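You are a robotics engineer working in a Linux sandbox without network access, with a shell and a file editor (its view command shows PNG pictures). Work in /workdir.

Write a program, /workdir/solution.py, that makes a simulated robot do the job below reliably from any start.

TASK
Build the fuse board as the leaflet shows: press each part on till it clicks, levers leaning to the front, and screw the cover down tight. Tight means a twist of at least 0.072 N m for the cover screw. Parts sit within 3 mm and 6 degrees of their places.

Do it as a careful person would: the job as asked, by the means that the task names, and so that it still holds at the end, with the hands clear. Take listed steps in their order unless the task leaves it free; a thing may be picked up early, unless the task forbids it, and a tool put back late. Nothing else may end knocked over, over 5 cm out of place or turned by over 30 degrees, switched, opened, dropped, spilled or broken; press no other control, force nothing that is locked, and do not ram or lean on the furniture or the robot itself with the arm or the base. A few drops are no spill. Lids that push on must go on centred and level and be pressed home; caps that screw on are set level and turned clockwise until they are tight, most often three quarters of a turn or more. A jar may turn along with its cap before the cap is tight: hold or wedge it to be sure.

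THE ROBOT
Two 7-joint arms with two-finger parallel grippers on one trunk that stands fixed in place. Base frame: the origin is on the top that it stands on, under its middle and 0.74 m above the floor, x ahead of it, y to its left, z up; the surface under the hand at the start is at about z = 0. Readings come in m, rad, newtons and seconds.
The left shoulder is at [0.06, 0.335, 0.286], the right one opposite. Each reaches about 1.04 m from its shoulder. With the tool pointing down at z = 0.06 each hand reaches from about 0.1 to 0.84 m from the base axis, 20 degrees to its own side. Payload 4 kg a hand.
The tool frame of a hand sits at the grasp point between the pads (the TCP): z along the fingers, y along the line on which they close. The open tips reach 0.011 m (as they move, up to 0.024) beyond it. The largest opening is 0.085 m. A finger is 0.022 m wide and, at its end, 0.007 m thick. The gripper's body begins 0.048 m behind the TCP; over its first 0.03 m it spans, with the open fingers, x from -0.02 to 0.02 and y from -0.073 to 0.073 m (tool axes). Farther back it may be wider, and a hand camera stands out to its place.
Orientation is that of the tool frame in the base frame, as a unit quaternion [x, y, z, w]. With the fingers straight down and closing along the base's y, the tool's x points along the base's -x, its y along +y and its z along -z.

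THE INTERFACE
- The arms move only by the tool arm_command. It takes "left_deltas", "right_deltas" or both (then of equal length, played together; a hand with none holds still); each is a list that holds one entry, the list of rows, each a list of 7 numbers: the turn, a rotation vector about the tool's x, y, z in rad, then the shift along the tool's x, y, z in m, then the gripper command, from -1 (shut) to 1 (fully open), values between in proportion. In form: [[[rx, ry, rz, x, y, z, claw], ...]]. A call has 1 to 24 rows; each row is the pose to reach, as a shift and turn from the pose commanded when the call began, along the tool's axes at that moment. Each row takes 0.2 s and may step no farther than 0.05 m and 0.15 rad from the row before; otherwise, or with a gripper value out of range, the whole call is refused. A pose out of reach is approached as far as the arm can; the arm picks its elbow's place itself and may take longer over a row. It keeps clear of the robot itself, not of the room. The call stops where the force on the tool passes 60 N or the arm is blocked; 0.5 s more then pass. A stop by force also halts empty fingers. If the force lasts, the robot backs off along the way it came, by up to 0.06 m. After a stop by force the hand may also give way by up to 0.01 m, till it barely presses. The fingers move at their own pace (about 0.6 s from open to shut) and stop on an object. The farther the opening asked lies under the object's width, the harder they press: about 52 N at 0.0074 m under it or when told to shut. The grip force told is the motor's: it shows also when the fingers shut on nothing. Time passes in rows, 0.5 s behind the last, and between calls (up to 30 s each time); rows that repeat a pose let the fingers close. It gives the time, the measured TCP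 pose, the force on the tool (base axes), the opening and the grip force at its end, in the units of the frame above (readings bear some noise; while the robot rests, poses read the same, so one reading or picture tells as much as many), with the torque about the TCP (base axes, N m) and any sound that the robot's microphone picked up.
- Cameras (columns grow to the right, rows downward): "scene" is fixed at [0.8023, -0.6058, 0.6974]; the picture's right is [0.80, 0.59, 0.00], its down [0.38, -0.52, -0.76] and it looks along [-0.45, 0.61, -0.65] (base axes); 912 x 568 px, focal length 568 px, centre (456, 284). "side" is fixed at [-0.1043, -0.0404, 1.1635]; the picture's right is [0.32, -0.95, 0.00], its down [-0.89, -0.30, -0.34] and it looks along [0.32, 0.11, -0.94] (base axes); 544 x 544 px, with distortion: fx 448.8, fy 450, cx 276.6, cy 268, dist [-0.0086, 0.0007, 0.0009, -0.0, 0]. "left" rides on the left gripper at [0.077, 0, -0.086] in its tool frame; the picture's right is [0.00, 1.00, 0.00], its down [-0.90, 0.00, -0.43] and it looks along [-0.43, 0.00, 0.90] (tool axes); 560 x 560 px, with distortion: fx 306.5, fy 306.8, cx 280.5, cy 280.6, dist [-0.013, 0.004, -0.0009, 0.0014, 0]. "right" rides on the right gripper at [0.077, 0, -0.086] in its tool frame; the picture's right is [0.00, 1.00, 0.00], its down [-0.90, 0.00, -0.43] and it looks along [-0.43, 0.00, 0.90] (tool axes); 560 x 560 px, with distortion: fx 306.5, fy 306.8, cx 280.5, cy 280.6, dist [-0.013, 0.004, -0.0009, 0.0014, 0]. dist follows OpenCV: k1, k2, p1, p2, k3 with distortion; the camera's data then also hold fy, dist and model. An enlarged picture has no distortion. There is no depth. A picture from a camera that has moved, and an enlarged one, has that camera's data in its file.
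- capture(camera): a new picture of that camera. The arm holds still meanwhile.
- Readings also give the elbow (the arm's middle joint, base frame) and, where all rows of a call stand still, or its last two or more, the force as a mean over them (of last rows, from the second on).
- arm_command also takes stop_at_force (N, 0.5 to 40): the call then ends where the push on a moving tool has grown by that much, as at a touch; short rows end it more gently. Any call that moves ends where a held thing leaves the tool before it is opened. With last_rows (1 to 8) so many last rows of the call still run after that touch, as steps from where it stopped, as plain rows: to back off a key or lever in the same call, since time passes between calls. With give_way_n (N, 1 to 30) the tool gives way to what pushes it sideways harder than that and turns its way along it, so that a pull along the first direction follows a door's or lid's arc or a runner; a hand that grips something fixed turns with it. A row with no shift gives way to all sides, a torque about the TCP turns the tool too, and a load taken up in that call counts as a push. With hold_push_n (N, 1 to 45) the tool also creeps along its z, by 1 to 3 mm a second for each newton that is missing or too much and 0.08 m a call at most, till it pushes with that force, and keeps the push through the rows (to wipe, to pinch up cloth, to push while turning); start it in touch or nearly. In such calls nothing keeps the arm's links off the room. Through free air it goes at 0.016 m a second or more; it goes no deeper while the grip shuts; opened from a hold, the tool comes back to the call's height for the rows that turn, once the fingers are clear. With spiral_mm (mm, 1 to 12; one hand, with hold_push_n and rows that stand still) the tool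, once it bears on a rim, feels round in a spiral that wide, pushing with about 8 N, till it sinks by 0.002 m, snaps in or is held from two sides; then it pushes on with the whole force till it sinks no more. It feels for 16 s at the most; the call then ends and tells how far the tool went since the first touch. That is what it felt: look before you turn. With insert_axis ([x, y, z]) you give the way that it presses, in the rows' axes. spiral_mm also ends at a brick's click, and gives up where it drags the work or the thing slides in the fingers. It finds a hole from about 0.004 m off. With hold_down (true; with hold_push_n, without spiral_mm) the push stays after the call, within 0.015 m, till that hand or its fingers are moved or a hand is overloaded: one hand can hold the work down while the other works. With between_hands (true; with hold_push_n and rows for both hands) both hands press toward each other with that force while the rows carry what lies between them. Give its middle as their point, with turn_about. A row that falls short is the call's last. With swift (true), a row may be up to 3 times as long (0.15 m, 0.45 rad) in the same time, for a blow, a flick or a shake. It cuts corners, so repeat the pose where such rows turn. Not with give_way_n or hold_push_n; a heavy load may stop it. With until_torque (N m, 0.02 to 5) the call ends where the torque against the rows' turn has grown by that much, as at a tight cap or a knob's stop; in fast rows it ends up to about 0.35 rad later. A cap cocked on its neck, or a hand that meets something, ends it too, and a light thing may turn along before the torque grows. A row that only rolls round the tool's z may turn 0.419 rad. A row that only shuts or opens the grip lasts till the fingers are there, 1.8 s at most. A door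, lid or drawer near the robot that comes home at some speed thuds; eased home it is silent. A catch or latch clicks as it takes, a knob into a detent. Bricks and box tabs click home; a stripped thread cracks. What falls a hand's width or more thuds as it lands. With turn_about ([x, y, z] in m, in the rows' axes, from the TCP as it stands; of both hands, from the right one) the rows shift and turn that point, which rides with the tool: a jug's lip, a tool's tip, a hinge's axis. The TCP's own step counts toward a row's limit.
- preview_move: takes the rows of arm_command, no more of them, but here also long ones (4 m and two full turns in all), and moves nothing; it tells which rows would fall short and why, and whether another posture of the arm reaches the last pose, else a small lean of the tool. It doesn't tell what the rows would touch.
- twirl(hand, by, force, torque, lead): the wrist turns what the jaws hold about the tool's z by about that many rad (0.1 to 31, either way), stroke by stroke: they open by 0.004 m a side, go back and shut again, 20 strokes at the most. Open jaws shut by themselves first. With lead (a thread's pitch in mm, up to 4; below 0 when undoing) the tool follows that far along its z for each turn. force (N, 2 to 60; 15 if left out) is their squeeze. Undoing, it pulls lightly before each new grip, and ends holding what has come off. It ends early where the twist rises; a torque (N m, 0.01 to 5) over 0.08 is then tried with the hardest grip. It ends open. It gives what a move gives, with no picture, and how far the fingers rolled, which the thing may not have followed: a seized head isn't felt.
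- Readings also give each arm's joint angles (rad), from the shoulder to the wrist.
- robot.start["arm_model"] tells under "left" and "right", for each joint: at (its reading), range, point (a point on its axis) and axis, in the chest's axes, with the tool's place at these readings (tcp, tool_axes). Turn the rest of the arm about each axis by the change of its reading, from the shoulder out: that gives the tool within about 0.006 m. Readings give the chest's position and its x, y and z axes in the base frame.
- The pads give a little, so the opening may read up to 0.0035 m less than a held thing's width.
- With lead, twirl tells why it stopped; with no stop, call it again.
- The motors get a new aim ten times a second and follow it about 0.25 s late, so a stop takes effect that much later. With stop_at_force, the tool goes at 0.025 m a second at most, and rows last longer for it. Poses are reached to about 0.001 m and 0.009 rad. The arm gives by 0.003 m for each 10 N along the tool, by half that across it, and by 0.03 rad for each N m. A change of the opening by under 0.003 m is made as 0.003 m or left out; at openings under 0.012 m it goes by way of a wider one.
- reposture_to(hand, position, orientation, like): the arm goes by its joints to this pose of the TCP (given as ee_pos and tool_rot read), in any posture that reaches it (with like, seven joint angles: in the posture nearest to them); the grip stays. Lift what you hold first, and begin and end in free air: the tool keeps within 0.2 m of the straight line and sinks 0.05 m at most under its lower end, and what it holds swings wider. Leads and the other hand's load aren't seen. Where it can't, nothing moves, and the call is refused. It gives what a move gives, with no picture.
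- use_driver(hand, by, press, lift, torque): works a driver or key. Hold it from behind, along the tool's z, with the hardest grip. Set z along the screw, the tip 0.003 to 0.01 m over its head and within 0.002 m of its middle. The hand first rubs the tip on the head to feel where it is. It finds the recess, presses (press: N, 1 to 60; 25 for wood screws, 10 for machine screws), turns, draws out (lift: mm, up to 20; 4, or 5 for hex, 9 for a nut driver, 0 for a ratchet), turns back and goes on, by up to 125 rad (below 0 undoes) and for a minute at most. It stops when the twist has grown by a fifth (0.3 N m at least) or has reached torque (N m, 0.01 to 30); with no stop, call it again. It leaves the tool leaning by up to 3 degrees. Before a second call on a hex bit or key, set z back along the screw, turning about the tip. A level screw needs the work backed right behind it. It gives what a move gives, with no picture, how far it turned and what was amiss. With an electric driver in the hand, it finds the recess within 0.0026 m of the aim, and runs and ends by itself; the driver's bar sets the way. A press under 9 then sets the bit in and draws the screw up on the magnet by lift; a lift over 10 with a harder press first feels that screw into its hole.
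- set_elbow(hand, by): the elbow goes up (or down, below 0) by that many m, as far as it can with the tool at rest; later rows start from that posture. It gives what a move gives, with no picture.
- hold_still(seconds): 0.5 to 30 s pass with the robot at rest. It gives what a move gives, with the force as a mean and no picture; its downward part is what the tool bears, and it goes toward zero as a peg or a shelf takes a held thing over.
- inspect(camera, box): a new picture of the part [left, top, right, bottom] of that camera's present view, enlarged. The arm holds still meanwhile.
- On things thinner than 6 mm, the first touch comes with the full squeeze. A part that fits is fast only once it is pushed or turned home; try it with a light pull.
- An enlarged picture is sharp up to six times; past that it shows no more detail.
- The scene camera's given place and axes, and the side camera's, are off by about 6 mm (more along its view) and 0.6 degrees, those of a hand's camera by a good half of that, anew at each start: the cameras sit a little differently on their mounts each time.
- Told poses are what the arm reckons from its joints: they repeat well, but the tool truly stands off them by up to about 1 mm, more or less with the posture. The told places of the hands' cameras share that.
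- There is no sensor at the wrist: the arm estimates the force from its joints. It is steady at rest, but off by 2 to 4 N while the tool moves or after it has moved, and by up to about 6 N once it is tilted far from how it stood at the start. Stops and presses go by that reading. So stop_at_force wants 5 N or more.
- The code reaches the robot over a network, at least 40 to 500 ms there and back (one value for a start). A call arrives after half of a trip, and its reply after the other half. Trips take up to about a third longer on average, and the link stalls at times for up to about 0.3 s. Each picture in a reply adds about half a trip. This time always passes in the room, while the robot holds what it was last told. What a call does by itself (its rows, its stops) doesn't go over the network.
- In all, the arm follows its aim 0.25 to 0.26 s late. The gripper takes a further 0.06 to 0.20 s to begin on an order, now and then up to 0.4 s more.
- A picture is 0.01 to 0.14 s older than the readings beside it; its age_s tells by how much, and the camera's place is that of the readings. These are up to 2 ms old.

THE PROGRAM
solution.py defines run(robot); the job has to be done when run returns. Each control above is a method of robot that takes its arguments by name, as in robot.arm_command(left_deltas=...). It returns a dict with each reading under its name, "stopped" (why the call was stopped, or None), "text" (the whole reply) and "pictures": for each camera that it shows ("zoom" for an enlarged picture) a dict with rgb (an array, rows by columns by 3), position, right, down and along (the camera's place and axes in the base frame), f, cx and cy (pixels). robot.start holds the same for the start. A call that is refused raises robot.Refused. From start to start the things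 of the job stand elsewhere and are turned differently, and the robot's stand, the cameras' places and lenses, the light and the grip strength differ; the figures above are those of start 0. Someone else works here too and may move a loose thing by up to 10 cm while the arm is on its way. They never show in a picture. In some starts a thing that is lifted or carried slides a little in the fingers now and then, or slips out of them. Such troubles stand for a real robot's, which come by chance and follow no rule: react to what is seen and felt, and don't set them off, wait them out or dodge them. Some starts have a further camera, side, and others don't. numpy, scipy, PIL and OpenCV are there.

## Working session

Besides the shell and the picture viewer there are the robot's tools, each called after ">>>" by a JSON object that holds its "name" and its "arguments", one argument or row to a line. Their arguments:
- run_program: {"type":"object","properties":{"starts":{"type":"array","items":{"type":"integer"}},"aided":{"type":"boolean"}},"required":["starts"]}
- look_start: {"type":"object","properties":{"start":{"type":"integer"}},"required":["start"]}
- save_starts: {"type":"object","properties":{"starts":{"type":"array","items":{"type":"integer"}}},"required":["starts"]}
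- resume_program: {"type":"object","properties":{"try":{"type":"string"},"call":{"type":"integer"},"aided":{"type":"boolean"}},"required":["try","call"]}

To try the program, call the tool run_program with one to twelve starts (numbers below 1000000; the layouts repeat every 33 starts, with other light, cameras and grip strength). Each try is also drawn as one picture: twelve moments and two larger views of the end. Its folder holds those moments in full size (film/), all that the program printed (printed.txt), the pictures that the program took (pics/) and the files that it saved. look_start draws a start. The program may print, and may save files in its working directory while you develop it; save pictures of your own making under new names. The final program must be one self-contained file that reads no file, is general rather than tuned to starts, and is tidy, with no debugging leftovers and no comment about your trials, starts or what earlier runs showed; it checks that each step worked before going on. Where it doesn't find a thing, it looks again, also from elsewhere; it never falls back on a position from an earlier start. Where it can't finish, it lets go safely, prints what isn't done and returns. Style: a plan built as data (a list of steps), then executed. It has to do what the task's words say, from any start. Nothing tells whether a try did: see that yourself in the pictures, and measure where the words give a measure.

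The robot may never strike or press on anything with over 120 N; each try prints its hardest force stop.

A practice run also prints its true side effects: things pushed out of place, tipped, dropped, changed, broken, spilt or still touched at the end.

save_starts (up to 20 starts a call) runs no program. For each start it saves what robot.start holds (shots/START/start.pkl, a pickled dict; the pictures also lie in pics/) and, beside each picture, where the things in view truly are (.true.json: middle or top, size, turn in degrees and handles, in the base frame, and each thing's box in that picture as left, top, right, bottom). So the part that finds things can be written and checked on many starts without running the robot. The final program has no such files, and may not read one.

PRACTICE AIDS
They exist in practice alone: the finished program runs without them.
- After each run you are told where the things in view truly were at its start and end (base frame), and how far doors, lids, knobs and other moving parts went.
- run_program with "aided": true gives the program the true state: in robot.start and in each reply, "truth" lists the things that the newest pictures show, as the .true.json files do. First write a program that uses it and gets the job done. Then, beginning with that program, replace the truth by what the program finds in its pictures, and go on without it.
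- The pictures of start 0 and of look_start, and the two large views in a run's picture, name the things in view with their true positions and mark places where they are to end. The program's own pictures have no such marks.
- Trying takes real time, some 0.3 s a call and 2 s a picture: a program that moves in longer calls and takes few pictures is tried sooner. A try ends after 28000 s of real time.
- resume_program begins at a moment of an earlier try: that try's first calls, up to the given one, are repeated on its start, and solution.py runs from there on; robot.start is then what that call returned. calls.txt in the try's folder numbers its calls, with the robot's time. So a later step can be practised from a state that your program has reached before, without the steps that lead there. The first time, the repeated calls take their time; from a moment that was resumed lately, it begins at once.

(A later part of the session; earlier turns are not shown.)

```bash
cd /workdir; cat src/e_things.py src/d_vision_search.py
```

```text
# ---------------------------------------------------------------- the things, how they lie and how they can be held

UPRIGHT = np.eye(4)
HALF_TURN = turn(Z * math.pi)
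ROUND = [turn(Z * angle * DEG) for angle in range(0, 360, 15)]


@dataclass
class Grip:
    pose: np.ndarray                # the tool in the frame of the thing
    width: int                      # mm between the pads when they hold
    ready: int                      # mm between them before and after
    cost: float


@dataclass(eq=False)
class Thing:
    name: str
    shape: Shape
    rests: list                     # the ways in which it usually lies on the bench
    grips: list = field(default_factory=list)
    tumbles: list = ()              # the ways in which it may lie after a fall
    badge: str = None               # the colour that tells it from its likes
    bulk: Shape = None              # what to keep clear of, where that is more than its shape
    mass: float = 0.0               # kg, where it matters
    pose: np.ndarray = None
    loose: bool = True
    part: bool = True               # of the fuse board, so that it needn't stay where it is
    seen: Sighting = None           # how it was last found on the bench
    home: np.ndarray = None         # where it lay when it was first picked up
    nest: tuple = None              # the thing in which it stands, and its pose in that
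    sockets: tuple = ()             # poses in which it stands if it falls into a hole

    @cached_property
    def templates(self):
        return [Template(self.shape, rest, self.badge) for rest in (*self.rests, *self.tumbles)]

    def template_at(self, at):
        """The template for the way up and the height that the thing has at a pose, or None."""
        alike = (template for template in self.templates if at[2, :3] @ template.rest[2, :3] > 0.9)
        return min(alike, key=lambda template: abs(at[2, 3] - template.rest[2, 3]), default=None)

    def reversed(self, at):
        """A pose with front and back swapped."""
        return at @ pose(self.shape.middle) @ HALF_TURN @ pose(-self.shape.middle)

    @property
    def small(self):
        return self.shape.radius < SMALL

    @property
    def middle(self):
        return apply(self.pose, self.shape.middle)


def grips(tip, closing, approach, leans, width, spare, cost=0.0):
    """Grips whose fingertips reach down to tip (mm), leaning both ways about the closing axis, the camera on either side."""
    found = []
    for lean, k in itertools.product(sorted({*leans, *(-lean for lean in leans)}), (1, -1)):
        z = spin(closing, lean * DEG) @ approach
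        aside = z - (z @ approach) * approach
        place = tip + 12 * aside - 9.5 * np.linalg.norm(aside) * approach - fingertip(width) * z
        found.append(Grip(pose(place * MM, np.column_stack([np.cross(k * closing, z), k * closing, z])),
                          width, width + spare, cost + (lean / 50) ** 2))
    return found


def lying(shape, axis, degrees):
    """The pose of a shape that is tipped about an axis and lies on the bench, its middle over the origin."""
    tipped = turn(axis * degrees * DEG) @ pose(-shape.middle)
    return raised(tipped, -shape.lowest(tipped))


def module(name, colour):
    shape, width = module_shape(colour), SLOTS[colour][1]
    nose = [grip for x in (0, -6, 6) for grip in grips((x, 0, 52.5), Y, -Z, range(0, 91, 15), 45, 15, abs(x) / 20)]
    sides = [grip for approach in spin(X, np.arange(8) * 45 * DEG) @ Z
             for grip in grips((0, 0, 36) + 5 * approach, X, approach, (0,), width * PITCH, 15, 1.5)]
    ends = [grip for y in (-35, 35) for k in (-1, 1) for grip in grips((k * (shape.high[0] / MM - 4), y, 25), Z, k * X, (0,), 50, 15, 2.5)]
    flat, endwise = ([lying(shape, axis, k * 90) for k in (-1, 1)] for axis in (Y, X))
    rests, tumbles = ([UPRIGHT, *flat], endwise) if width > 1 else ([UPRIGHT], flat + endwise)
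    return Thing(name, shape, rests, nose + sides + ends, tumbles, colour)


def bar(name, colour):
    shape = bar_shape(colour)
    brass = [grip for x in (0, -8, 8, -16, 16) for grip in grips((x, 0, 18.3), Y, -Z, (0, 15), 9, 20, abs(x) / 30)]
    side = [grip for x in (-28, 28) for k in (-1, 1) for grip in grips((x, -5.5 * k, 12.2), Z, -k * Y, (0, 20, 40), 25, 20)]
    base = [grip for x in (-26, 26) for grip in grips((x, 0, 11), Y, Z, (0, 20), 16, 18, 1)]
    return Thing(name, shape, [lying(shape, X, 90)], brass + side + base, [UPRIGHT, lying(shape, X, 180)], colour)


def busbar():
    shape = busbar_shape()
    top = [grip for x in (0, -18, 18) for grip in grips((x, -9.85, 11), Y, -Z, (0, 15, 30, 42, 53, 62), 10, 10, abs(x) / 20)]
    edge = [grip for x in (-36, 36) for grip in grips((x, -12.5, 9.5), Z, -Y, (0, 20), 19, 16, 1)]
    under = [grip for x in (-36, 36) for grip in grips((x, -9.85, 6.5), Y, Z, (0, 20), 10, 10, 1)]
    return Thing("busbar", shape, [UPRIGHT], top + edge + under, [lying(shape, X, 90), lying(shape, X, 180)])


def cover():
    rim = [grip for x in (0, -20, 20) for grip in grips((x, RAIL_Y, 39), Y, -Z, range(0, 61, 15), 56, 18, abs(x) / 20)]
    return Thing("cover", cover_shape(), [UPRIGHT], rim, mass=0.42)


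def screw(name, holder, x):
    """It goes in held by its head. After a fall it is first stood on its tip; one that stands on its head is laid down for that."""
    shape = screw_shape()
    head = [replace(grip, pose=spun @ grip.pose) for spun in ROUND[:12] for grip in grips((0, 0, 14), Y, -Z, (0, 15, 30, 45), 9, 13)]
    raising = [grip for spare in (13, 5) for grip in grips((-2.5, 0, 18), Y, -X, (55, 65), 9, spare, -spare / 13) if grip.pose[2, 2] < 0]
    laying = [grip for grip in grips((-1.5, 0, 4), Y, -X, (35, 45, 55), 5, 13, 2) if grip.pose[2, 2] > 0]
    shifting = grips((-1.8, 0, 14), Y, -X, (0, 25), 9, 6, 4) + grips((-0.5, 0, 11), Z, -X, (0, 25), 20, 8, 4)
    ways_up = UPRIGHT, lying(shape, -Y, 83), lying(shape, X, 180)
    poses = [raised(way_up, height * MM) for height in (0, HOLDER_TOP, COVER_TOP) for way_up in ways_up]
    return Thing(name, shape, poses[:2], head + raising + laying + shifting, poses[2:], nest=(holder, shift(x * MM, 0, 6 * MM)))


def driver():
    across = [replace(grip, pose=turn(Z * roll * DEG) @ grip.pose) for roll in (0, -10, 10, -20, 20)
              for grip in grips((abs(roll) / 4 - 8, 0, 116), Y, -X, (0, 20, 40), 26, 11, abs(roll) / 25)]
    behind = grips((0, 0, 148), Y, -Z, (0,), 33, 22)
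    rest = shift(z=11.5 * MM) @ turn(-Y * 86 * DEG) @ shift(z=-102 * MM)
    return Thing("screwdriver", driver_shape(), [rest], across + behind, part=False)


# ---------------------------------------------------------------- finding things on the bench

WOOD = np.array([0.17, -0.28])
HUES = {"blue": (-0.3, 0.52), "green": (-0.5, -0.46), "purple": (0.33, 0.55), "red": (0.75, -0.02), "orange": (0.56, -0.56),
        "yellow": (0.17, -0.95), "brass": (0.18, -0.7), "copper": (0.42, -0.48)}
SHADES = {"white": (0, 0, 0.2, 2), "paper": (0.03, -0.04, -0.3, 2), "grey": (0, 0, -0.15, 0.4), "steel": (0.03, -0.05, -0.1, 2),
          "dark": (0.02, -0.02, -2, -0.15), "black": (0.02, -0.02, -3, -0.05), "cream": (0.12, -0.28, 0.25, 2),
          "timber": (0.19, -0.32, 0, 0.5), "glare": (0.02, -0.08, 0.5, 3), "metal": (0.04, -0.08, -3, 3)}
BENCH = np.array([[-0.2, -0.75], [1.2, 0.9]])
SMALL = 0.02                        # the radius under which a thing shows well only in enlarged pictures


def tints(view):
    """For each pixel its hue and its brightness, both against the wood around it. In shadow, all takes on more of the wood's hue."""
    def around(values, share):
        total, count = (cv2.GaussianBlur(weight * part, (0, 0), 7) + 0.02 * (weight * part).mean()
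                        for weight, part in ((share + 1e-6, values), (share + 1e-6, 1)))
        return cv2.resize(total / count, light.shape[::-1])

    hue, light = view.shade[..., [0, 2]] - view.shade[..., 1:2], view.shade.mean(2)
    hues, lights, wood = hue[::4, ::4], light[::4, ::4], np.array([0.2, -0.33])
    for width in (0.09, 0.06, 0.04):
        lit = np.exp(-0.5 * ((hues - wood) ** 2).sum(2) / width ** 2) * (lights > 4)
        wood = (np.tensordot(lit, hues, 2) + 50 * wood) / (lit.sum() + 50)
    warmth = np.clip((hues - wood) @ WOOD / (WOOD @ WOOD), -0.1, 1.2)
    wooden = np.exp(-0.5 * ((hues - wood - warmth[..., None] * WOOD) ** 2).sum(2) / 0.04 ** 2) * (lights > 3.6)
    return np.dstack([hue - wood + WOOD * (1 - around(warmth, wooden)[..., None]), light - around(lights, lit)]).astype(np.float32)


def likeness(tint, colour):
    """How much tints look like a colour, from 0 to 1."""
    if colour in HUES:
        hue = np.float32(HUES[colour])
        strength = np.clip(tint[..., :2] @ (hue / (hue @ hue)), 0.75, 2.5)
        miss = (tint[..., :2] - strength[..., None] * hue) / (0.14 * strength[..., None])
        return np.maximum(np.exp(-0.5 * (miss[..., 0] ** 2 + miss[..., 1] ** 2)), 0.5 * likeness(tint, "glare") if colour == "brass" else 0)
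    red, blue, darkest, brightest = SHADES[colour]
    miss = ((tint[..., 0] - red) ** 2 + (tint[..., 1] - blue) ** 2) / 0.11 ** 2
    return np.exp(-0.5 * (miss + ((tint[..., 2] - np.clip(tint[..., 2], darkest, brightest)) / 0.13) ** 2))


def faded(tint, colour):
    """Where glare or shadow may have made a colour into these tints."""
    return tint[..., 2] > 0.1 if colour in HUES else np.linalg.norm(tint[..., :2] - WOOD / 2, axis=-1) < 0.25


class Template:
    """How a shape looks from above in one of its resting poses: spots of colour and bits of edge."""

    def __init__(self, shape, rest, badge):
        self.shape, self.rest, self.badge, self.floor = shape, rest, badge, round(shape.lowest(rest), 3)
        self.cell = (1 if shape.radius < SMALL else 2.5 if shape.radius < 0.08 else 4 if shape.radius < 0.2 else 8) * MM
        corners = apply(rest, shape.vertices)
        self.reach = np.linalg.norm(corners[:, :2], axis=1).max()
        ticks = np.arange(-self.reach, self.reach, self.cell / 2)
        eye, targets = apply(inv(rest), Z), apply(inv(rest), grid(ticks, ticks, [0]))
        depth, face = shape.cast(eye, targets)
        self.spots = {}
        for colour in sorted(set(shape.colours[face]) & {*HUES, *SHADES}):
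            mask = ((shape.colours[face] == colour) & (shape.planes[face, :3] @ rest[2, :3] > 0.4)).reshape(len(ticks), -1)
            inward = cv2.distanceTransform(mask.astype(np.uint8), cv2.DIST_L2, 3).ravel()
            core = np.flatnonzero(inward >= max(min(2, inward.max()), 0.5))
            if len(core):
                core = np.random.default_rng(0).permutation(core)[:16]
                self.spots[colour] = eye + depth[core, None] * (targets[core] - eye)
        points, along, weight = shape.outline(eye, 2 * self.cell)
        along = along @ rest[:3, :3].T
        weight = np.cumsum(weight * np.linalg.norm(along[:, :2], axis=1))
        picks = np.searchsorted(weight, np.linspace(0, weight[-1], 50)[1:-1])
        self.rim, self.slant = points[picks], np.arctan2(along[picks, 1], along[picks, 0])

    def tone(self, T, view, bodies, familiar):
        """For each colour, the likeness of the picture at its spots that show. A familiar thing may be in bad light."""
        found = {}
        for colour, spots in self.spots.items():
            seen = view.shows(spots := apply(T, spots), [(self.shape, T), *bodies])
            if seen.any():
                tint = view.read(view.tints, view.project(spots[seen])[None])[0]
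                found[colour] = np.maximum(likeness(tint, colour), 0.4 * familiar * faded(tint, colour))
        return found

    def alone(self, T, view):
        """How well it stands out from plain ground all round it, from 0 to 1."""
        outline = cv2.convexHull(np.int32(np.round(view.project(apply(T, self.shape.vertices)))))
        away = cv2.distanceTransform(cv2.fillConvexPoly(np.ones(view.size[::-1], np.uint8), outline, 0), cv2.DIST_L2, 3)
        ground = view.tints[np.abs(away * view.grain(T[:3, 3]) - 3 * MM) < 1.5 * MM]
        own = view.read(view.tints, view.project(apply(T, np.vstack([*self.spots.values()])))[None])[0]
        ground, own = (np.linalg.norm((tint - np.median(ground, axis=0)) / (0.08, 0.08, 0.4), axis=1) < 1 for tint in (ground, own))
        return ground.mean() ** 2 * (1 - own.mean())


class Plan:
    """A view redrawn from straight above, for any height over the bench."""

    def __init__(self, view, cell, middle, span, bodies):
        self.view, self.cell, self.bodies, self.layers, self.maps, self.floors = view, cell, bodies, {}, {}, {}
        self.corner, self.size = middle[:2] - span, np.full(2, 4 * math.ceil(span / cell / 2))
        blur = 0.3 * cell / view.grain(middle)
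        self.tints, self.shade = (cv2.GaussianBlur(image, (0, 0), blur) for image in (view.tints, view.shade))

    def spread(self, function, height):
        """A smooth function of points, over the whole plan."""
        ticks = (np.arange(self.size[0] // 4) * 4 + 1.5) * self.cell
        values = function(grid(self.corner[0] + ticks, self.corner[1] + ticks, [height]))
        return cv2.resize(values.reshape(len(ticks), len(ticks), -1).astype(np.float32), None, fx=4, fy=4)

    def free(self, measure, height):
        """Where the plan lies outside all bodies at a height."""
        return self.spread(lambda points: np.all([measure(shape, apply(inv(T), points)) > 0 for shape, T in self.bodies]
                                                 + [np.ones(len(points))], axis=0), height) > 0.5

    def vacant(self, floor):
        """Where a thing may lie at a height: on the open bench, or on top of something."""
        if floor not in self.floors:
            self.floors[floor] = self.free(Shape.beyond, 5 * MM) if floor < 2 * MM else \
                self.free(Shape.distance, floor + 4 * MM) & ~self.free(Shape.distance, floor - 1.5 * MM)
        return self.floors[floor]

    def layer(self, level):
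        if level not in self.layers:
            uv, seen = (self.spread(function, level * self.cell) for function in (self.view.project, self.view.shows))
            shade = self.view.read(self.shade, uv)
            dx, dy = (cv2.Sobel(shade, -1, *order, scale=1 / 8) for order in ((0, 1), (1, 0)))
            xx, yy, xy = (cv2.transform(a * b, np.ones((1, 3))) for a, b in ((dx, dx), (dy, dy), (dx, dy)))
            total = xx + yy + 4 * EDGE_SLOPE ** 2
            self.layers[level] = self.view.read(self.tints, uv), (yy - xx) / total, -2 * xy / total, seen > 0.9
        return self.layers[level]

    def evidence(self, level, feature, border):
        """A map, from 0 to 255, for a colour or for edges of one slant, given in eighths of a half turn."""
        if (key := (level, feature, border)) not in self.maps:
            tint, straight, skew, seen = self.layer(level)
            value = likeness(tint, feature) if isinstance(feature, str) else \
                straight * math.cos(feature * math.pi / 4) + skew * math.sin(feature * math.pi / 4)
            self.maps[key] = np.pad((255 * np.where(seen, value, 0.25)).astype(np.int16), border, constant_values=64)
        return self.maps[key]

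    def search(self, template, count):
        """The likeliest poses of a template."""
        if not (vacant := self.vacant(template.floor)).any():
            return []
        border = 16 * math.ceil(template.reach / self.cell / 16 + 0.1)
        yaws = np.linspace(0, 2 * math.pi, 4 * math.ceil(template.reach / self.cell * 0.8), endpoint=False)

        def total(points, features, T):
            cells = np.round(apply(T, points) / self.cell).astype(int)
            added = np.zeros(self.size, np.int16)
            for (i, j, level), feature in zip(cells, features):
                added += self.evidence(level, feature, border)[border + i:, border + j:][:self.size[0], :self.size[1]]
            return added * np.float32(1 / 255 / len(cells))

        scores = []
        for yaw in yaws:
            T = turn(Z * yaw) @ template.rest
            colour = sum(total(spots, itertools.repeat(colour), T) for colour, spots in template.spots.items())
            slants = np.round((template.slant + yaw) * 8 / math.pi).astype(int) % 8
            scores.append(colour / len(template.spots) + 1.5 * total(template.rim, slants, T))
        scores, poses, clear = np.array(scores) * vacant, [], max(3, int(0.3 * template.reach / self.cell))
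        for _ in range(count):
            k, i, j = np.unravel_index(scores.argmax(), scores.shape)
            if scores[k, i, j] < 0.75:
                break
            poses.append(shift(*self.corner + self.cell * np.array([i, j])) @ turn(Z * yaws[k]) @ template.rest)
            scores[np.abs(wrap(yaws - yaws[k])) < 0.6, max(i - clear, 0):i + clear + 1, max(j - clear, 0):j + clear + 1] = 0
        return poses


@dataclass
class Sighting:
    grade: float
    pose: np.ndarray
    template: Template
    shown: float


def examine(template, guess, views, bodies, reach=3 * MM, familiar=True):
    """Fits a thing that rests on the bench to the views that show it, and grades how well they bear it out."""
    middle = apply(guess, template.shape.middle)
    shown = [view.shows(apply(guess, template.rim[::3]), bodies).mean() for view in views]
    ranks = np.argsort([-share ** 2 / view.grain(middle) for share, view in zip(shown, views)])[:3]
    views = [views[i] for i in ranks if shown[i] > max(0.2, 0.6 * max(shown))]
    spread = np.array([reach, reach, 0, 0, 0, reach / template.shape.radius])
    result = fit(template.shape, guess, views, pose(middle), spread, (reach, reach / 2), bodies)
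    tones = [template.tone(result.pose, view, bodies, familiar) for view in views]
    means = {colour: np.concatenate(values).mean() + 0.03
             for colour in template.spots if (values := [each[colour] for each in tones if colour in each])}
    tone = math.prod(means.values()) ** (1 / len(means)) if means else 0.0
    if template.badge in template.spots:
        tone *= math.sqrt(means.get(template.badge, 0.6 if familiar else 0.1))
    if template.shape.radius < SMALL and views:
        tone *= (template.alone(result.pose, views[0]) * max(shown) ** 2) ** 2
    return Sighting(result.support * math.sqrt(tone), result.pose, template, max(shown))
```

```bash
cd /workdir; for k in 2 10 5 8; do echo "=== $k"; awk '/STEP 14/{p=1} p' runs/055_start$k/trace.txt | grep -v "look \|mv [0-9]* \|reposture" | cut -c1-190 | head -70; done
```

```text
=== 2
[89 206s] ## STEP 14 set a screw in the left hole
[93 224s]   approach 1.5s ('right', 9, 0.0, 0)
[95 224s]   sight first screw 0.90
[101 235s] ##   INJECTED drop of first screw
[111 253s]   find 2.8s first screw:0.71@[225.9 240.2  25. ]
[112 253s]   find 0.6s first screw:0.60@[225.7 239.9  25. ]
[117 276s]   approach 1.8s ('right', 9, 0.0, 0)
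[118 276s]   find 1.8s first screw:0.69@[225.5 194.   18.6]
[119 276s]   find 0.8s first screw:0.57@[225.2 194.3  18.6]
[119 276s] ##   the first screw is not as it was
[122 290s]   approach 1.0s ('right', 9, 0.0, 0)
[124 290s]   sight second screw 0.85
[130 301s] ##   INJECTED drop of second screw
[137 312s]   find 3.2s second screw:0.67@[233.  245.6  18.6]
[138 312s]   find 0.8s second screw:0.52@[232.8 245.4  18.6]
[139 346s]   approach 22.1s ('right', 9, 4.0, 7)
[140 346s]   find 1.6s first screw:0.64@[225.2 194.2  18.6]
[141 346s]   find 0.7s first screw:0.44@[225.1 200.8  25. ]
[141 346s] ##   the first screw is not as it was
[148 370s]   approach 1.0s ('left', 9, 0.21, 48)
[149 370s]   find 1.9s first screw:0.64@[225.8 194.3  18.6]
[149 370s]   find 1.6s second screw:NONE
[154 386s]   find 3.0s second screw:0.53@[232.4 245.5  18.6]
[155 386s]   find 0.8s second screw:0.51@[232.3 245.4  18.6]
[155 386s] ##   the second screw is not as it was
[160 428s]   approach 20.7s ('right', 9, 4.0, 7)
[161 428s]   find 1.9s first screw:0.57@[225.6 194.2  18.6]
[162 428s]   find 0.8s first screw:0.40@[226.4 193.1  18.6]
[166 440s]   find 3.4s first screw:0.76@[224.9 194.6  18.6]
[167 440s]   find 0.8s first screw:0.50@[225.  194.1  18.6]
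[167 440s] ##   the first screw is not as it was
[170 479s]   approach 23.5s ('right', 9, 4.25, 18)
[171 479s]   find 2.0s first screw:0.67@[224.8 194.1  18.6]
[172 479s]   find 0.7s first screw:0.56@[224.7 194.3  18.6]
[185 506s]   find 1.8s first screw:0.60@[288.8 196.    3.6]
[186 506s]   find 0.7s first screw:0.57@[290.8 197.5   3.6]
[190 520s]   approach 1.1s ('left', 9, 0.21, 48)
[191 520s]   find 1.7s second screw:NONE
[191 520s]   find 1.5s first screw:0.56@[290.8 197.3   3.6]
[192 520s]   find 0.6s first screw:0.60@[289.9 196.4   3.6]
[207 549s]   find 1.8s first screw:0.63@[290.6 193.6  10. ]
[208 549s]   find 0.6s first screw:0.63@[291.2 194.1  10. ]
[212 564s]   approach 0.3s ('right', 9, 0.0, 0)
[213 564s]   find 1.9s first screw:0.53@[290.8 194.8  10. ]
[214 564s]   find 0.6s first screw:0.51@[290.  193.8  10. ]
[222 576s]   centre [1.4 0.3 0. ] 0.94
[227 590s]   centre [-0.7 -0.1  0. ] 0.76
[227 590s] ## STEP 15 set a screw in the right hole
[231 609s]   approach 1.1s ('left', 9, 0.21, 48)
[232 609s]   find 1.7s second screw:0.35@[234.4 246.1  18.6]
[233 609s]   find 0.7s second screw:NONE
[238 623s]   find 2.5s second screw:NONE
[243 637s]   centre [2.2 2.  0. ] 0.32
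[249 650s]   centre [3.7 2.3 0. ] 0.56
[255 663s]   centre [2.7 0.6 0. ] 0.34
[260 672s]   centre [-0.6 -1.7  0. ] 0.23
[263 676s]   centre [ 0.3 -1.3  0. ] 0.23
[266 682s]   centre [-1.8  1.4  0. ] 0.27
[270 690s]   find 2.0s second screw:NONE
[276 706s]   find 2.9s second screw:NONE
[281 720s]   find 2.1s second screw:NONE
[283 724s]   find 2.5s second screw:NONE
[289 741s]   find 2.9s second screw:0.72@[232.7 244.1  18.6]
[290 741s]   find 0.6s second screw:0.61@[233.2 244.3  18.6]
[290 741s] ##   the second screw is not as it was
[295 763s]   approach 1.1s ('left', 9, 0.21, 48)
[296 763s]   find 1.6s second screw:NONE
[301 776s]   find 2.9s second screw:0.55@[239.3 248.5  25. ]
[302 776s]   find 0.6s second screw:0.50@[233.1 246.2  18.6]
[302 776s] ##   the second screw is not as it was
=== 10
[80 202s] ## STEP 14 set a screw in the left hole
[84 219s]   approach 0.8s ('right', 9, 0.09, 15)
[86 219s]   sight first screw 0.71
[94 233s] ##   INJECTED drop of first screw
[103 250s]   find 2.7s first screw:0.55@[179.1 387.   25. ]
[104 250s]   find 0.7s first screw:0.51@[178.3 387.7  25. ]
[109 274s]   approach 0.5s ('right', 9, 0.09, 15)
[110 274s]   find 2.1s first screw:0.47@[179.3 388.8  25. ]
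[111 274s]   find 0.7s first screw:0.53@[179.3 388.8  25. ]
[122 300s]   find 3.2s first screw:0.66@[175.8 391.8  25. ]
[123 300s]   find 0.6s first screw:0.36@[176.3 392.4  25. ]
[125 307s]   centre [-1.9 -2.   0. ] 0.23
[128 312s]   centre [ 1.3 -1.9  0. ] 0.22
[135 329s]   centre [-1.4  0.3  0. ] 0.25
[141 341s]   centre [0.3 0.4 0. ] 0.44
[147 355s]   centre [-0.1  2.2  0. ] 0.20
[153 370s]   centre [1.  1.1 0. ] 0.10
[155 374s]   find 2.5s first screw:0.58@[176.5 393.9  25. ]
[156 374s]   find 0.7s first screw:0.54@[176.6 393.8  25. ]
[156 374s] ##   the fingers shut to 0 mm at the first screw
[163 401s]   approach 0.8s ('right', 9, 0.09, 15)
[164 401s]   find 1.8s first screw:0.59@[180.3 390.   25. ]
[165 401s]   find 0.7s first screw:0.53@[180.6 389.8  25. ]
[167 404s]   find 1.9s first screw:0.44@[181.2 390.2  25. ]
[168 404s]   find 0.6s first screw:0.51@[181. 390.  25.]
[179 430s]   find 3.0s first screw:0.46@[324.4 279.1   3.6]
[180 430s]   find 1.2s first screw:NONE
[182 437s]   centre [-2.4 -1.7  0. ] 0.23
[185 442s]   centre [ 1.4 -2.2  0. ] 0.24
[192 458s]   centre [-1.4 -0.2  0. ] 0.27
[198 471s]   centre [ 0.6 -3.9  0. ] 0.51
[204 485s]   centre [0.  2.4 0. ] 0.17
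[210 498s]   centre [0.8 0.6 0. ] 0.10
[214 506s]   find 2.8s first screw:0.58@[176.1 393.6  25. ]
[215 506s]   find 0.6s first screw:0.56@[176.  393.6  25. ]
[215 506s] ##   the fingers shut to 0 mm at the first screw
[222 531s]   approach 0.7s ('right', 9, 0.09, 15)
[223 531s]   find 1.9s first screw:0.48@[179.6 389.9  25. ]
[224 531s]   find 0.7s first screw:0.55@[180.6 389.9  25. ]
[226 536s]   find 2.1s first screw:0.49@[180.3 390.   25. ]
[227 536s]   find 0.6s first screw:0.53@[180.2 389.9  25. ]
[238 561s]   find 3.0s first screw:0.56@[324.9 278.8   3.6]
[239 561s]   find 1.3s first screw:0.37@[321.3 277.9   3.6]
[241 568s]   centre [-2.1 -1.5  0. ] 0.24
[244 573s]   centre [ 0.5 -1.6  0. ] 0.22
[251 590s]   centre [-1. -0.  0.] 0.26
[257 602s]   centre [-1.4 -4.1  0. ] 0.52
[262 613s]   centre [0.3 2.1 0. ] 0.18
[267 625s]   centre [1.2 0.9 0. ] 0.10
[271 633s]   find 2.8s first screw:0.62@[176.3 393.   25. ]
[272 633s]   find 0.5s first screw:0.54@[176.2 393.1  25. ]
[272 633s] ##   the fingers shut to 0 mm at the first screw
[280 662s]   approach 0.8s ('right', 9, 0.09, 15)
[281 662s]   find 1.7s first screw:0.53@[180.8 389.9  25. ]
[282 662s]   find 0.8s first screw:0.52@[181.1 389.3  25. ]
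[284 666s]   find 1.9s first screw:0.51@[180.6 390.2  25. ]
[285 666s]   find 0.7s first screw:0.51@[180.8 389.6  25. ]
[296 692s]   find 2.8s first screw:0.68@[174.9 391.7  25. ]
[297 692s]   find 0.6s first screw:0.56@[174.9 391.3  25. ]
[297 692s] ##   the fingers shut to 0 mm at the first screw
[304 719s]   approach 0.6s ('right', 9, 0.36, 30)
[305 719s]   find 1.2s first screw:0.38@[175.  391.9  25. ]
[306 719s]   find 0.7s first screw:0.61@[174.7 392.6  25. ]
[317 743s]   find 2.6s first screw:0.70@[175.6 391.8  25. ]
[318 743s]   find 0.6s first screw:0.48@[176.1 391.8  25. ]
[318 743s] ##   the fingers shut to 0 mm at the first screw
[325 770s]   approach 0.8s ('right', 9, 0.09, 15)
[326 770s]   find 1.7s first screw:0.54@[180.7 389.7  25. ]
[327 770s]   find 0.8s first screw:0.52@[181.  389.2  25. ]
[329 774s]   find 1.8s first screw:0.47@[181.4 388.8  25. ]
=== 5
[86 203s] ## STEP 14 set a screw in the left hole
[89 217s]   approach 1.1s ('right', 9, 0.0, 0)
[91 217s]   sight first screw 0.73
[95 225s]   route 1.3s NONE
[98 230s] ##   INJECTED drop of first screw
[107 247s]   find 3.0s first screw:0.76@[281.8 336.2   3.6]
[108 247s]   find 0.6s first screw:0.56@[282.1 336.8   3.6]
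[113 273s]   approach 2.5s ('right', 9, 0.0, 0)
[115 273s]   sight second screw 0.70
[115 273s] ##   the second screw is not as it was
[118 285s]   approach 2.2s ('right', 9, 0.0, 0)
[119 285s]   find 1.7s first screw:0.47@[223.8 339.6  25. ]
[120 285s]   sight second screw 0.64
[127 298s] ##   INJECTED drop of second screw
[132 304s]   find 3.3s second screw:0.64@[216.  257.2   3.6]
[133 304s]   find 0.8s second screw:0.58@[216.7 257.1   3.6]
[137 348s]   approach 29.5s ('left', 5, 2.49, 42)
[138 348s]   find 1.4s first screw:0.80@[281.6 337.    3.6]
[139 348s]   find 0.7s first screw:0.81@[281.3 337.2   3.6]
[144 359s]   route 0.7s NONE
[149 370s]   find 3.2s first screw:0.78@[283.8 332.    3.6]
[150 370s]   find 0.6s first screw:0.62@[284.1 332.    3.6]
[150 370s] ##   the fingers shut to 0 mm at the first screw
[153 409s]   approach 26.7s ('left', 5, 2.49, 42)
[154 409s]   find 1.7s first screw:0.79@[283.5 333.1   3.6]
[155 409s]   find 0.7s first screw:0.82@[283.5 333.3   3.6]
[160 420s]   route 0.6s NONE
[166 435s]   find 3.2s first screw:0.66@[284.5 328.4   3.6]
[167 435s]   find 0.6s first screw:0.59@[285.2 330.1   3.6]
[167 435s] ##   the fingers shut to 0 mm at the first screw
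[170 470s]   approach 21.6s ('right', 9, 4.25, 18)
[171 470s]   find 1.5s first screw:0.45@[284.4 328.1   3.6]
[172 470s]   find 0.6s first screw:0.64@[284.1 327.5   3.6]
[185 493s]   find 1.6s first screw:0.55@[288.3 335.9   3.6]
[186 493s]   find 0.6s first screw:0.57@[288.5 336.3   3.6]
[187 517s]   approach 20.8s ('right', 9, 4.25, 18)
[188 517s]   find 1.4s first screw:0.54@[288.2 336.    3.6]
[189 517s]   find 0.6s first screw:0.40@[290.2 333.4  10. ]
[189 517s]   route 0.8s NONE
[189 517s]   route 0.9s NONE
[190 526s]   route 1.0s NONE
[190 526s]   route 1.0s NONE
[196 538s]   find 2.8s first screw:0.76@[290.1 335.8   3.6]
[197 538s]   find 0.6s first screw:0.62@[290.  336.8   3.6]
[197 538s] ##   the first screw is not as it was
[200 572s]   approach 19.9s ('left', 20, 4.25, 26)
[201 572s]   find 1.7s first screw:0.66@[291.  337.2   3.6]
[202 572s]   find 0.4s first screw:0.65@[291.8 337.8   3.6]
[207 582s]   route 0.6s NONE
[214 597s]   find 3.1s first screw:0.57@[284.  341.2   3.6]
[215 597s]   find 0.6s first screw:0.52@[284.6 341.7   3.6]
[215 597s] ##   the fingers shut to 4 mm at the first screw
[219 633s]   approach 19.8s ('right', 9, 4.25, 18)
[220 633s]   find 1.1s first screw:0.39@[284.5 341.7   3.6]
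[221 633s]   find 0.6s first screw:0.58@[285.1 341.7   3.6]
[234 655s]   find 1.1s first screw:0.46@[289.6 369.1   3.6]
[235 655s]   find 0.6s first screw:0.63@[288.9 371.1   3.6]
[238 693s]   approach 27.7s ('right', 9, 4.25, 18)
[239 693s]   find 1.3s first screw:0.60@[288.2 369.8   3.6]
[240 693s]   find 0.6s first screw:0.65@[288.7 369.8   3.6]
[245 704s]   route 0.8s NONE
[248 711s]   route 0.9s NONE
[249 716s]   route 0.9s NONE
[249 716s]   route 0.9s NONE
[255 730s]   find 2.9s first screw:0.75@[296.5 383.7   3.6]
[256 730s]   find 0.5s first screw:0.60@[296.6 383.5   3.6]
[256 730s] ##   the fingers shut to 0 mm at the first screw
[260 747s]   approach 0.9s ('left', 9, 0.21, 48)
[261 747s]   find 0.9s first screw:0.55@[297.6 383.6   3.6]
[262 747s]   find 0.5s first screw:0.66@[297.3 383.5   3.6]
=== 8
[93 238s] ## STEP 14 set a screw in the left hole
[97 255s]   approach 1.1s ('right', 9, 0.0, 0)
[99 255s]   sight first screw 0.89
[103 264s]   route 1.6s NONE
[103 264s]   route 0.0s NONE
[106 270s] ##   INJECTED drop of first screw
[115 288s]   find 3.3s first screw:0.56@[226.3 342.7  25. ]
[116 288s]   find 1.0s first screw:0.56@[226.6 342.4  25. ]
[121 316s]   approach 2.7s ('right', 9, 0.0, 0)
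[122 316s]   find 1.7s first screw:NONE
[125 324s]   find 3.1s first screw:0.54@[253.9 342.7  10. ]
[126 324s]   find 0.7s first screw:0.48@[254.4 343.4  10. ]
[126 324s] ##   the first screw is not as it was
[130 343s]   approach 0.9s ('right', 9, 0.09, 15)
[131 343s]   find 1.5s first screw:0.47@[232.1 339.2  25. ]
[132 343s]   find 1.2s first screw:0.57@[231.5 339.6  25. ]
[132 343s] ##   the first screw is not as it was
[137 363s]   approach 1.6s ('right', 9, 0.09, 15)
[138 363s]   find 1.7s first screw:0.34@[224.8 343.   25. ]
[139 363s]   find 0.9s first screw:NONE
[143 376s]   find 3.0s first screw:NONE
[148 388s]   centre [-1.3  0.1  0. ] 0.23
[154 403s]   centre [0.4 0.9 0. ] 0.20
[160 417s]   centre [-1.  1.  0.] 0.21
[162 421s]   centre [-1.7  1.4  0. ] 0.22
[168 435s]   centre [4.1 2.6 0. ] 0.34
[174 448s]   centre [-1.5  0.9  0. ] 0.23
[176 452s]   find 2.9s first screw:NONE
[183 472s]   find 1.9s first screw:NONE
[189 487s]   find 3.2s first screw:NONE
[192 497s]   find 2.0s first screw:NONE
[198 513s]   find 3.2s first screw:NONE
[200 519s]   find 2.0s first screw:NONE
[203 527s]   find 2.5s first screw:NONE
[208 542s]   find 1.7s first screw:NONE
[211 550s]   find 2.3s first screw:NONE
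[215 560s]   find 1.9s first screw:NONE
[219 570s]   find 2.0s first screw:NONE
[226 592s]   find 1.3s first screw:NONE
[230 606s]   find 2.3s first screw:NONE
[235 621s]   find 3.2s first screw:0.53@[252.5 342.1  10. ]
[236 621s]   find 0.7s first screw:0.61@[252.4 342.6  10. ]
[236 621s] ##   the first screw is not as it was
[239 637s]   approach 0.9s ('right', 9, 0.09, 15)
[240 637s]   find 1.5s first screw:0.52@[224.7 342.5  25. ]
[241 637s]   find 0.9s first screw:0.52@[225.1 343.4  25. ]
[241 637s] ##   the first screw is not as it was
[244 652s]   approach 2.3s ('right', 9, 0.09, 15)
[245 652s]   find 1.6s first screw:0.33@[225.  341.6  25. ]
[246 652s]   find 0.8s first screw:NONE
[250 664s]   find 2.7s first screw:NONE
[255 676s]   centre [-1.3  0.1  0. ] 0.21
[261 689s]   centre [1.6 0.3 0. ] 0.21
[267 702s]   centre [-1.8  1.4  0. ] 0.22
[269 705s]   centre [-1.4  1.1  0. ] 0.21
[275 720s]   centre [4.1 2.6 0. ] 0.34
[281 733s]   centre [ 3.4 -2.8  0. ] 0.29
[283 736s]   find 2.9s first screw:NONE
[289 754s]   find 2.0s first screw:NONE
[295 771s]   find 2.9s first screw:NONE
[298 780s]   find 2.0s first screw:0.33@[256.9  67.8  87. ]
[299 780s]   find 0.6s first screw:NONE
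[305 798s]   find 2.6s first screw:NONE
[307 803s]   find 1.6s first screw:NONE
[310 810s]   find 2.6s first screw:NONE
[315 826s]   find 1.8s first screw:NONE
[318 835s]   find 2.3s first screw:NONE
[322 844s]   find 1.8s first screw:NONE
[326 855s]   find 2.0s first screw:NONE
[333 877s]   find 1.3s first screw:NONE
```

```bash
cd /workdir; awk '/STEP 14/{p=1} p' runs/055_start10/trace.txt | grep -v "look \|mv [0-9]* \|reposture" | cut -c1-190 | tail -n +70; tail -30 runs/055_start10/printed.txt; ls runs/055_start10 runs/055_start10/film
```

```text
[329 774s]   find 1.8s first screw:0.47@[181.4 388.8  25. ]
[330 774s]   find 0.7s first screw:0.53@[180.  389.6  25. ]
[341 799s]   find 3.0s first screw:0.61@[174.8 392.   25. ]
[342 799s]   find 0.6s first screw:0.63@[174.7 392.8  25. ]
[342 799s] ##   the fingers shut to 0 mm at the first screw
[346 816s]   approach 0.5s ('left', 9, 0.36, 30)
[347 816s]   find 1.8s first screw:0.46@[181.8 393.8  25. ]
[348 816s]   find 0.6s first screw:0.54@[182.3 394.2  25. ]
[350 820s]   find 1.7s first screw:0.44@[184.1 394.4  25. ]
[351 820s]   find 0.8s first screw:0.55@[183.  394.4  25. ]
[359 838s]   find 2.7s first screw:0.68@[175.2 391.8  25. ]
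[360 838s]   find 0.6s first screw:0.55@[175.8 391.9  25. ]
[360 838s] ##   the fingers shut to 0 mm at the first screw
[364 855s]   approach 0.6s ('left', 9, 0.36, 30)
[365 855s]   find 2.0s first screw:0.47@[181.7 395.3  25. ]
[366 855s]   find 0.7s first screw:0.55@[181.8 395.2  25. ]
[368 859s]   find 2.0s first screw:0.43@[182.7 395.6  25. ]
[369 859s]   find 1.0s first screw:0.57@[181.7 395.1  25. ]
[377 876s]   find 2.5s first screw:0.64@[175.6 391.9  25. ]
[378 876s]   find 0.6s first screw:0.47@[176.3 392.2  25. ]
[378 876s] ##   the fingers shut to 0 mm at the first screw
[382 892s]   approach 0.6s ('left', 9, 0.36, 30)
[383 892s]   find 2.0s first screw:0.48@[181.7 395.7  25. ]
[384 892s]   find 0.9s first screw:0.56@[181.3 395.6  25. ]
[386 896s]   find 1.8s first screw:0.40@[182.  395.4  25. ]
[387 896s]   find 0.6s first screw:0.56@[182.7 395.5  25. ]
[395 913s]   find 2.7s first screw:0.69@[175.4 391.6  25. ]
[396 913s]   find 0.7s first screw:0.49@[176.2 391.9  25. ]
[396 913s] ##   the fingers shut to 0 mm at the first screw
[396 913s] ## STUCK it went wrong too often
[399 924s] ## cpu 237 wall 1216 mem 464
STUCK it went wrong too often
runs/055_start10:
calls.txt
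film
film.png
pics
printed.txt
solution.py
start.pkl
state0.pkl
state1.pkl
state10.pkl
state11.pkl
state12.pkl
state13.pkl
state14.pkl
state2.pkl
state3.pkl
state4.pkl
state5.pkl
state6.pkl
state7.pkl
state8.pkl
state9.pkl
trace.txt
views

runs/055_start10/film:
00_0s.png
01_26s.png
02_55s.png
03_114s.png
04_177s.png
05_225s.png
06_300s.png
07_374s.png
08_465s.png
09_582s.png
10_759s.png
11_924s.png
```

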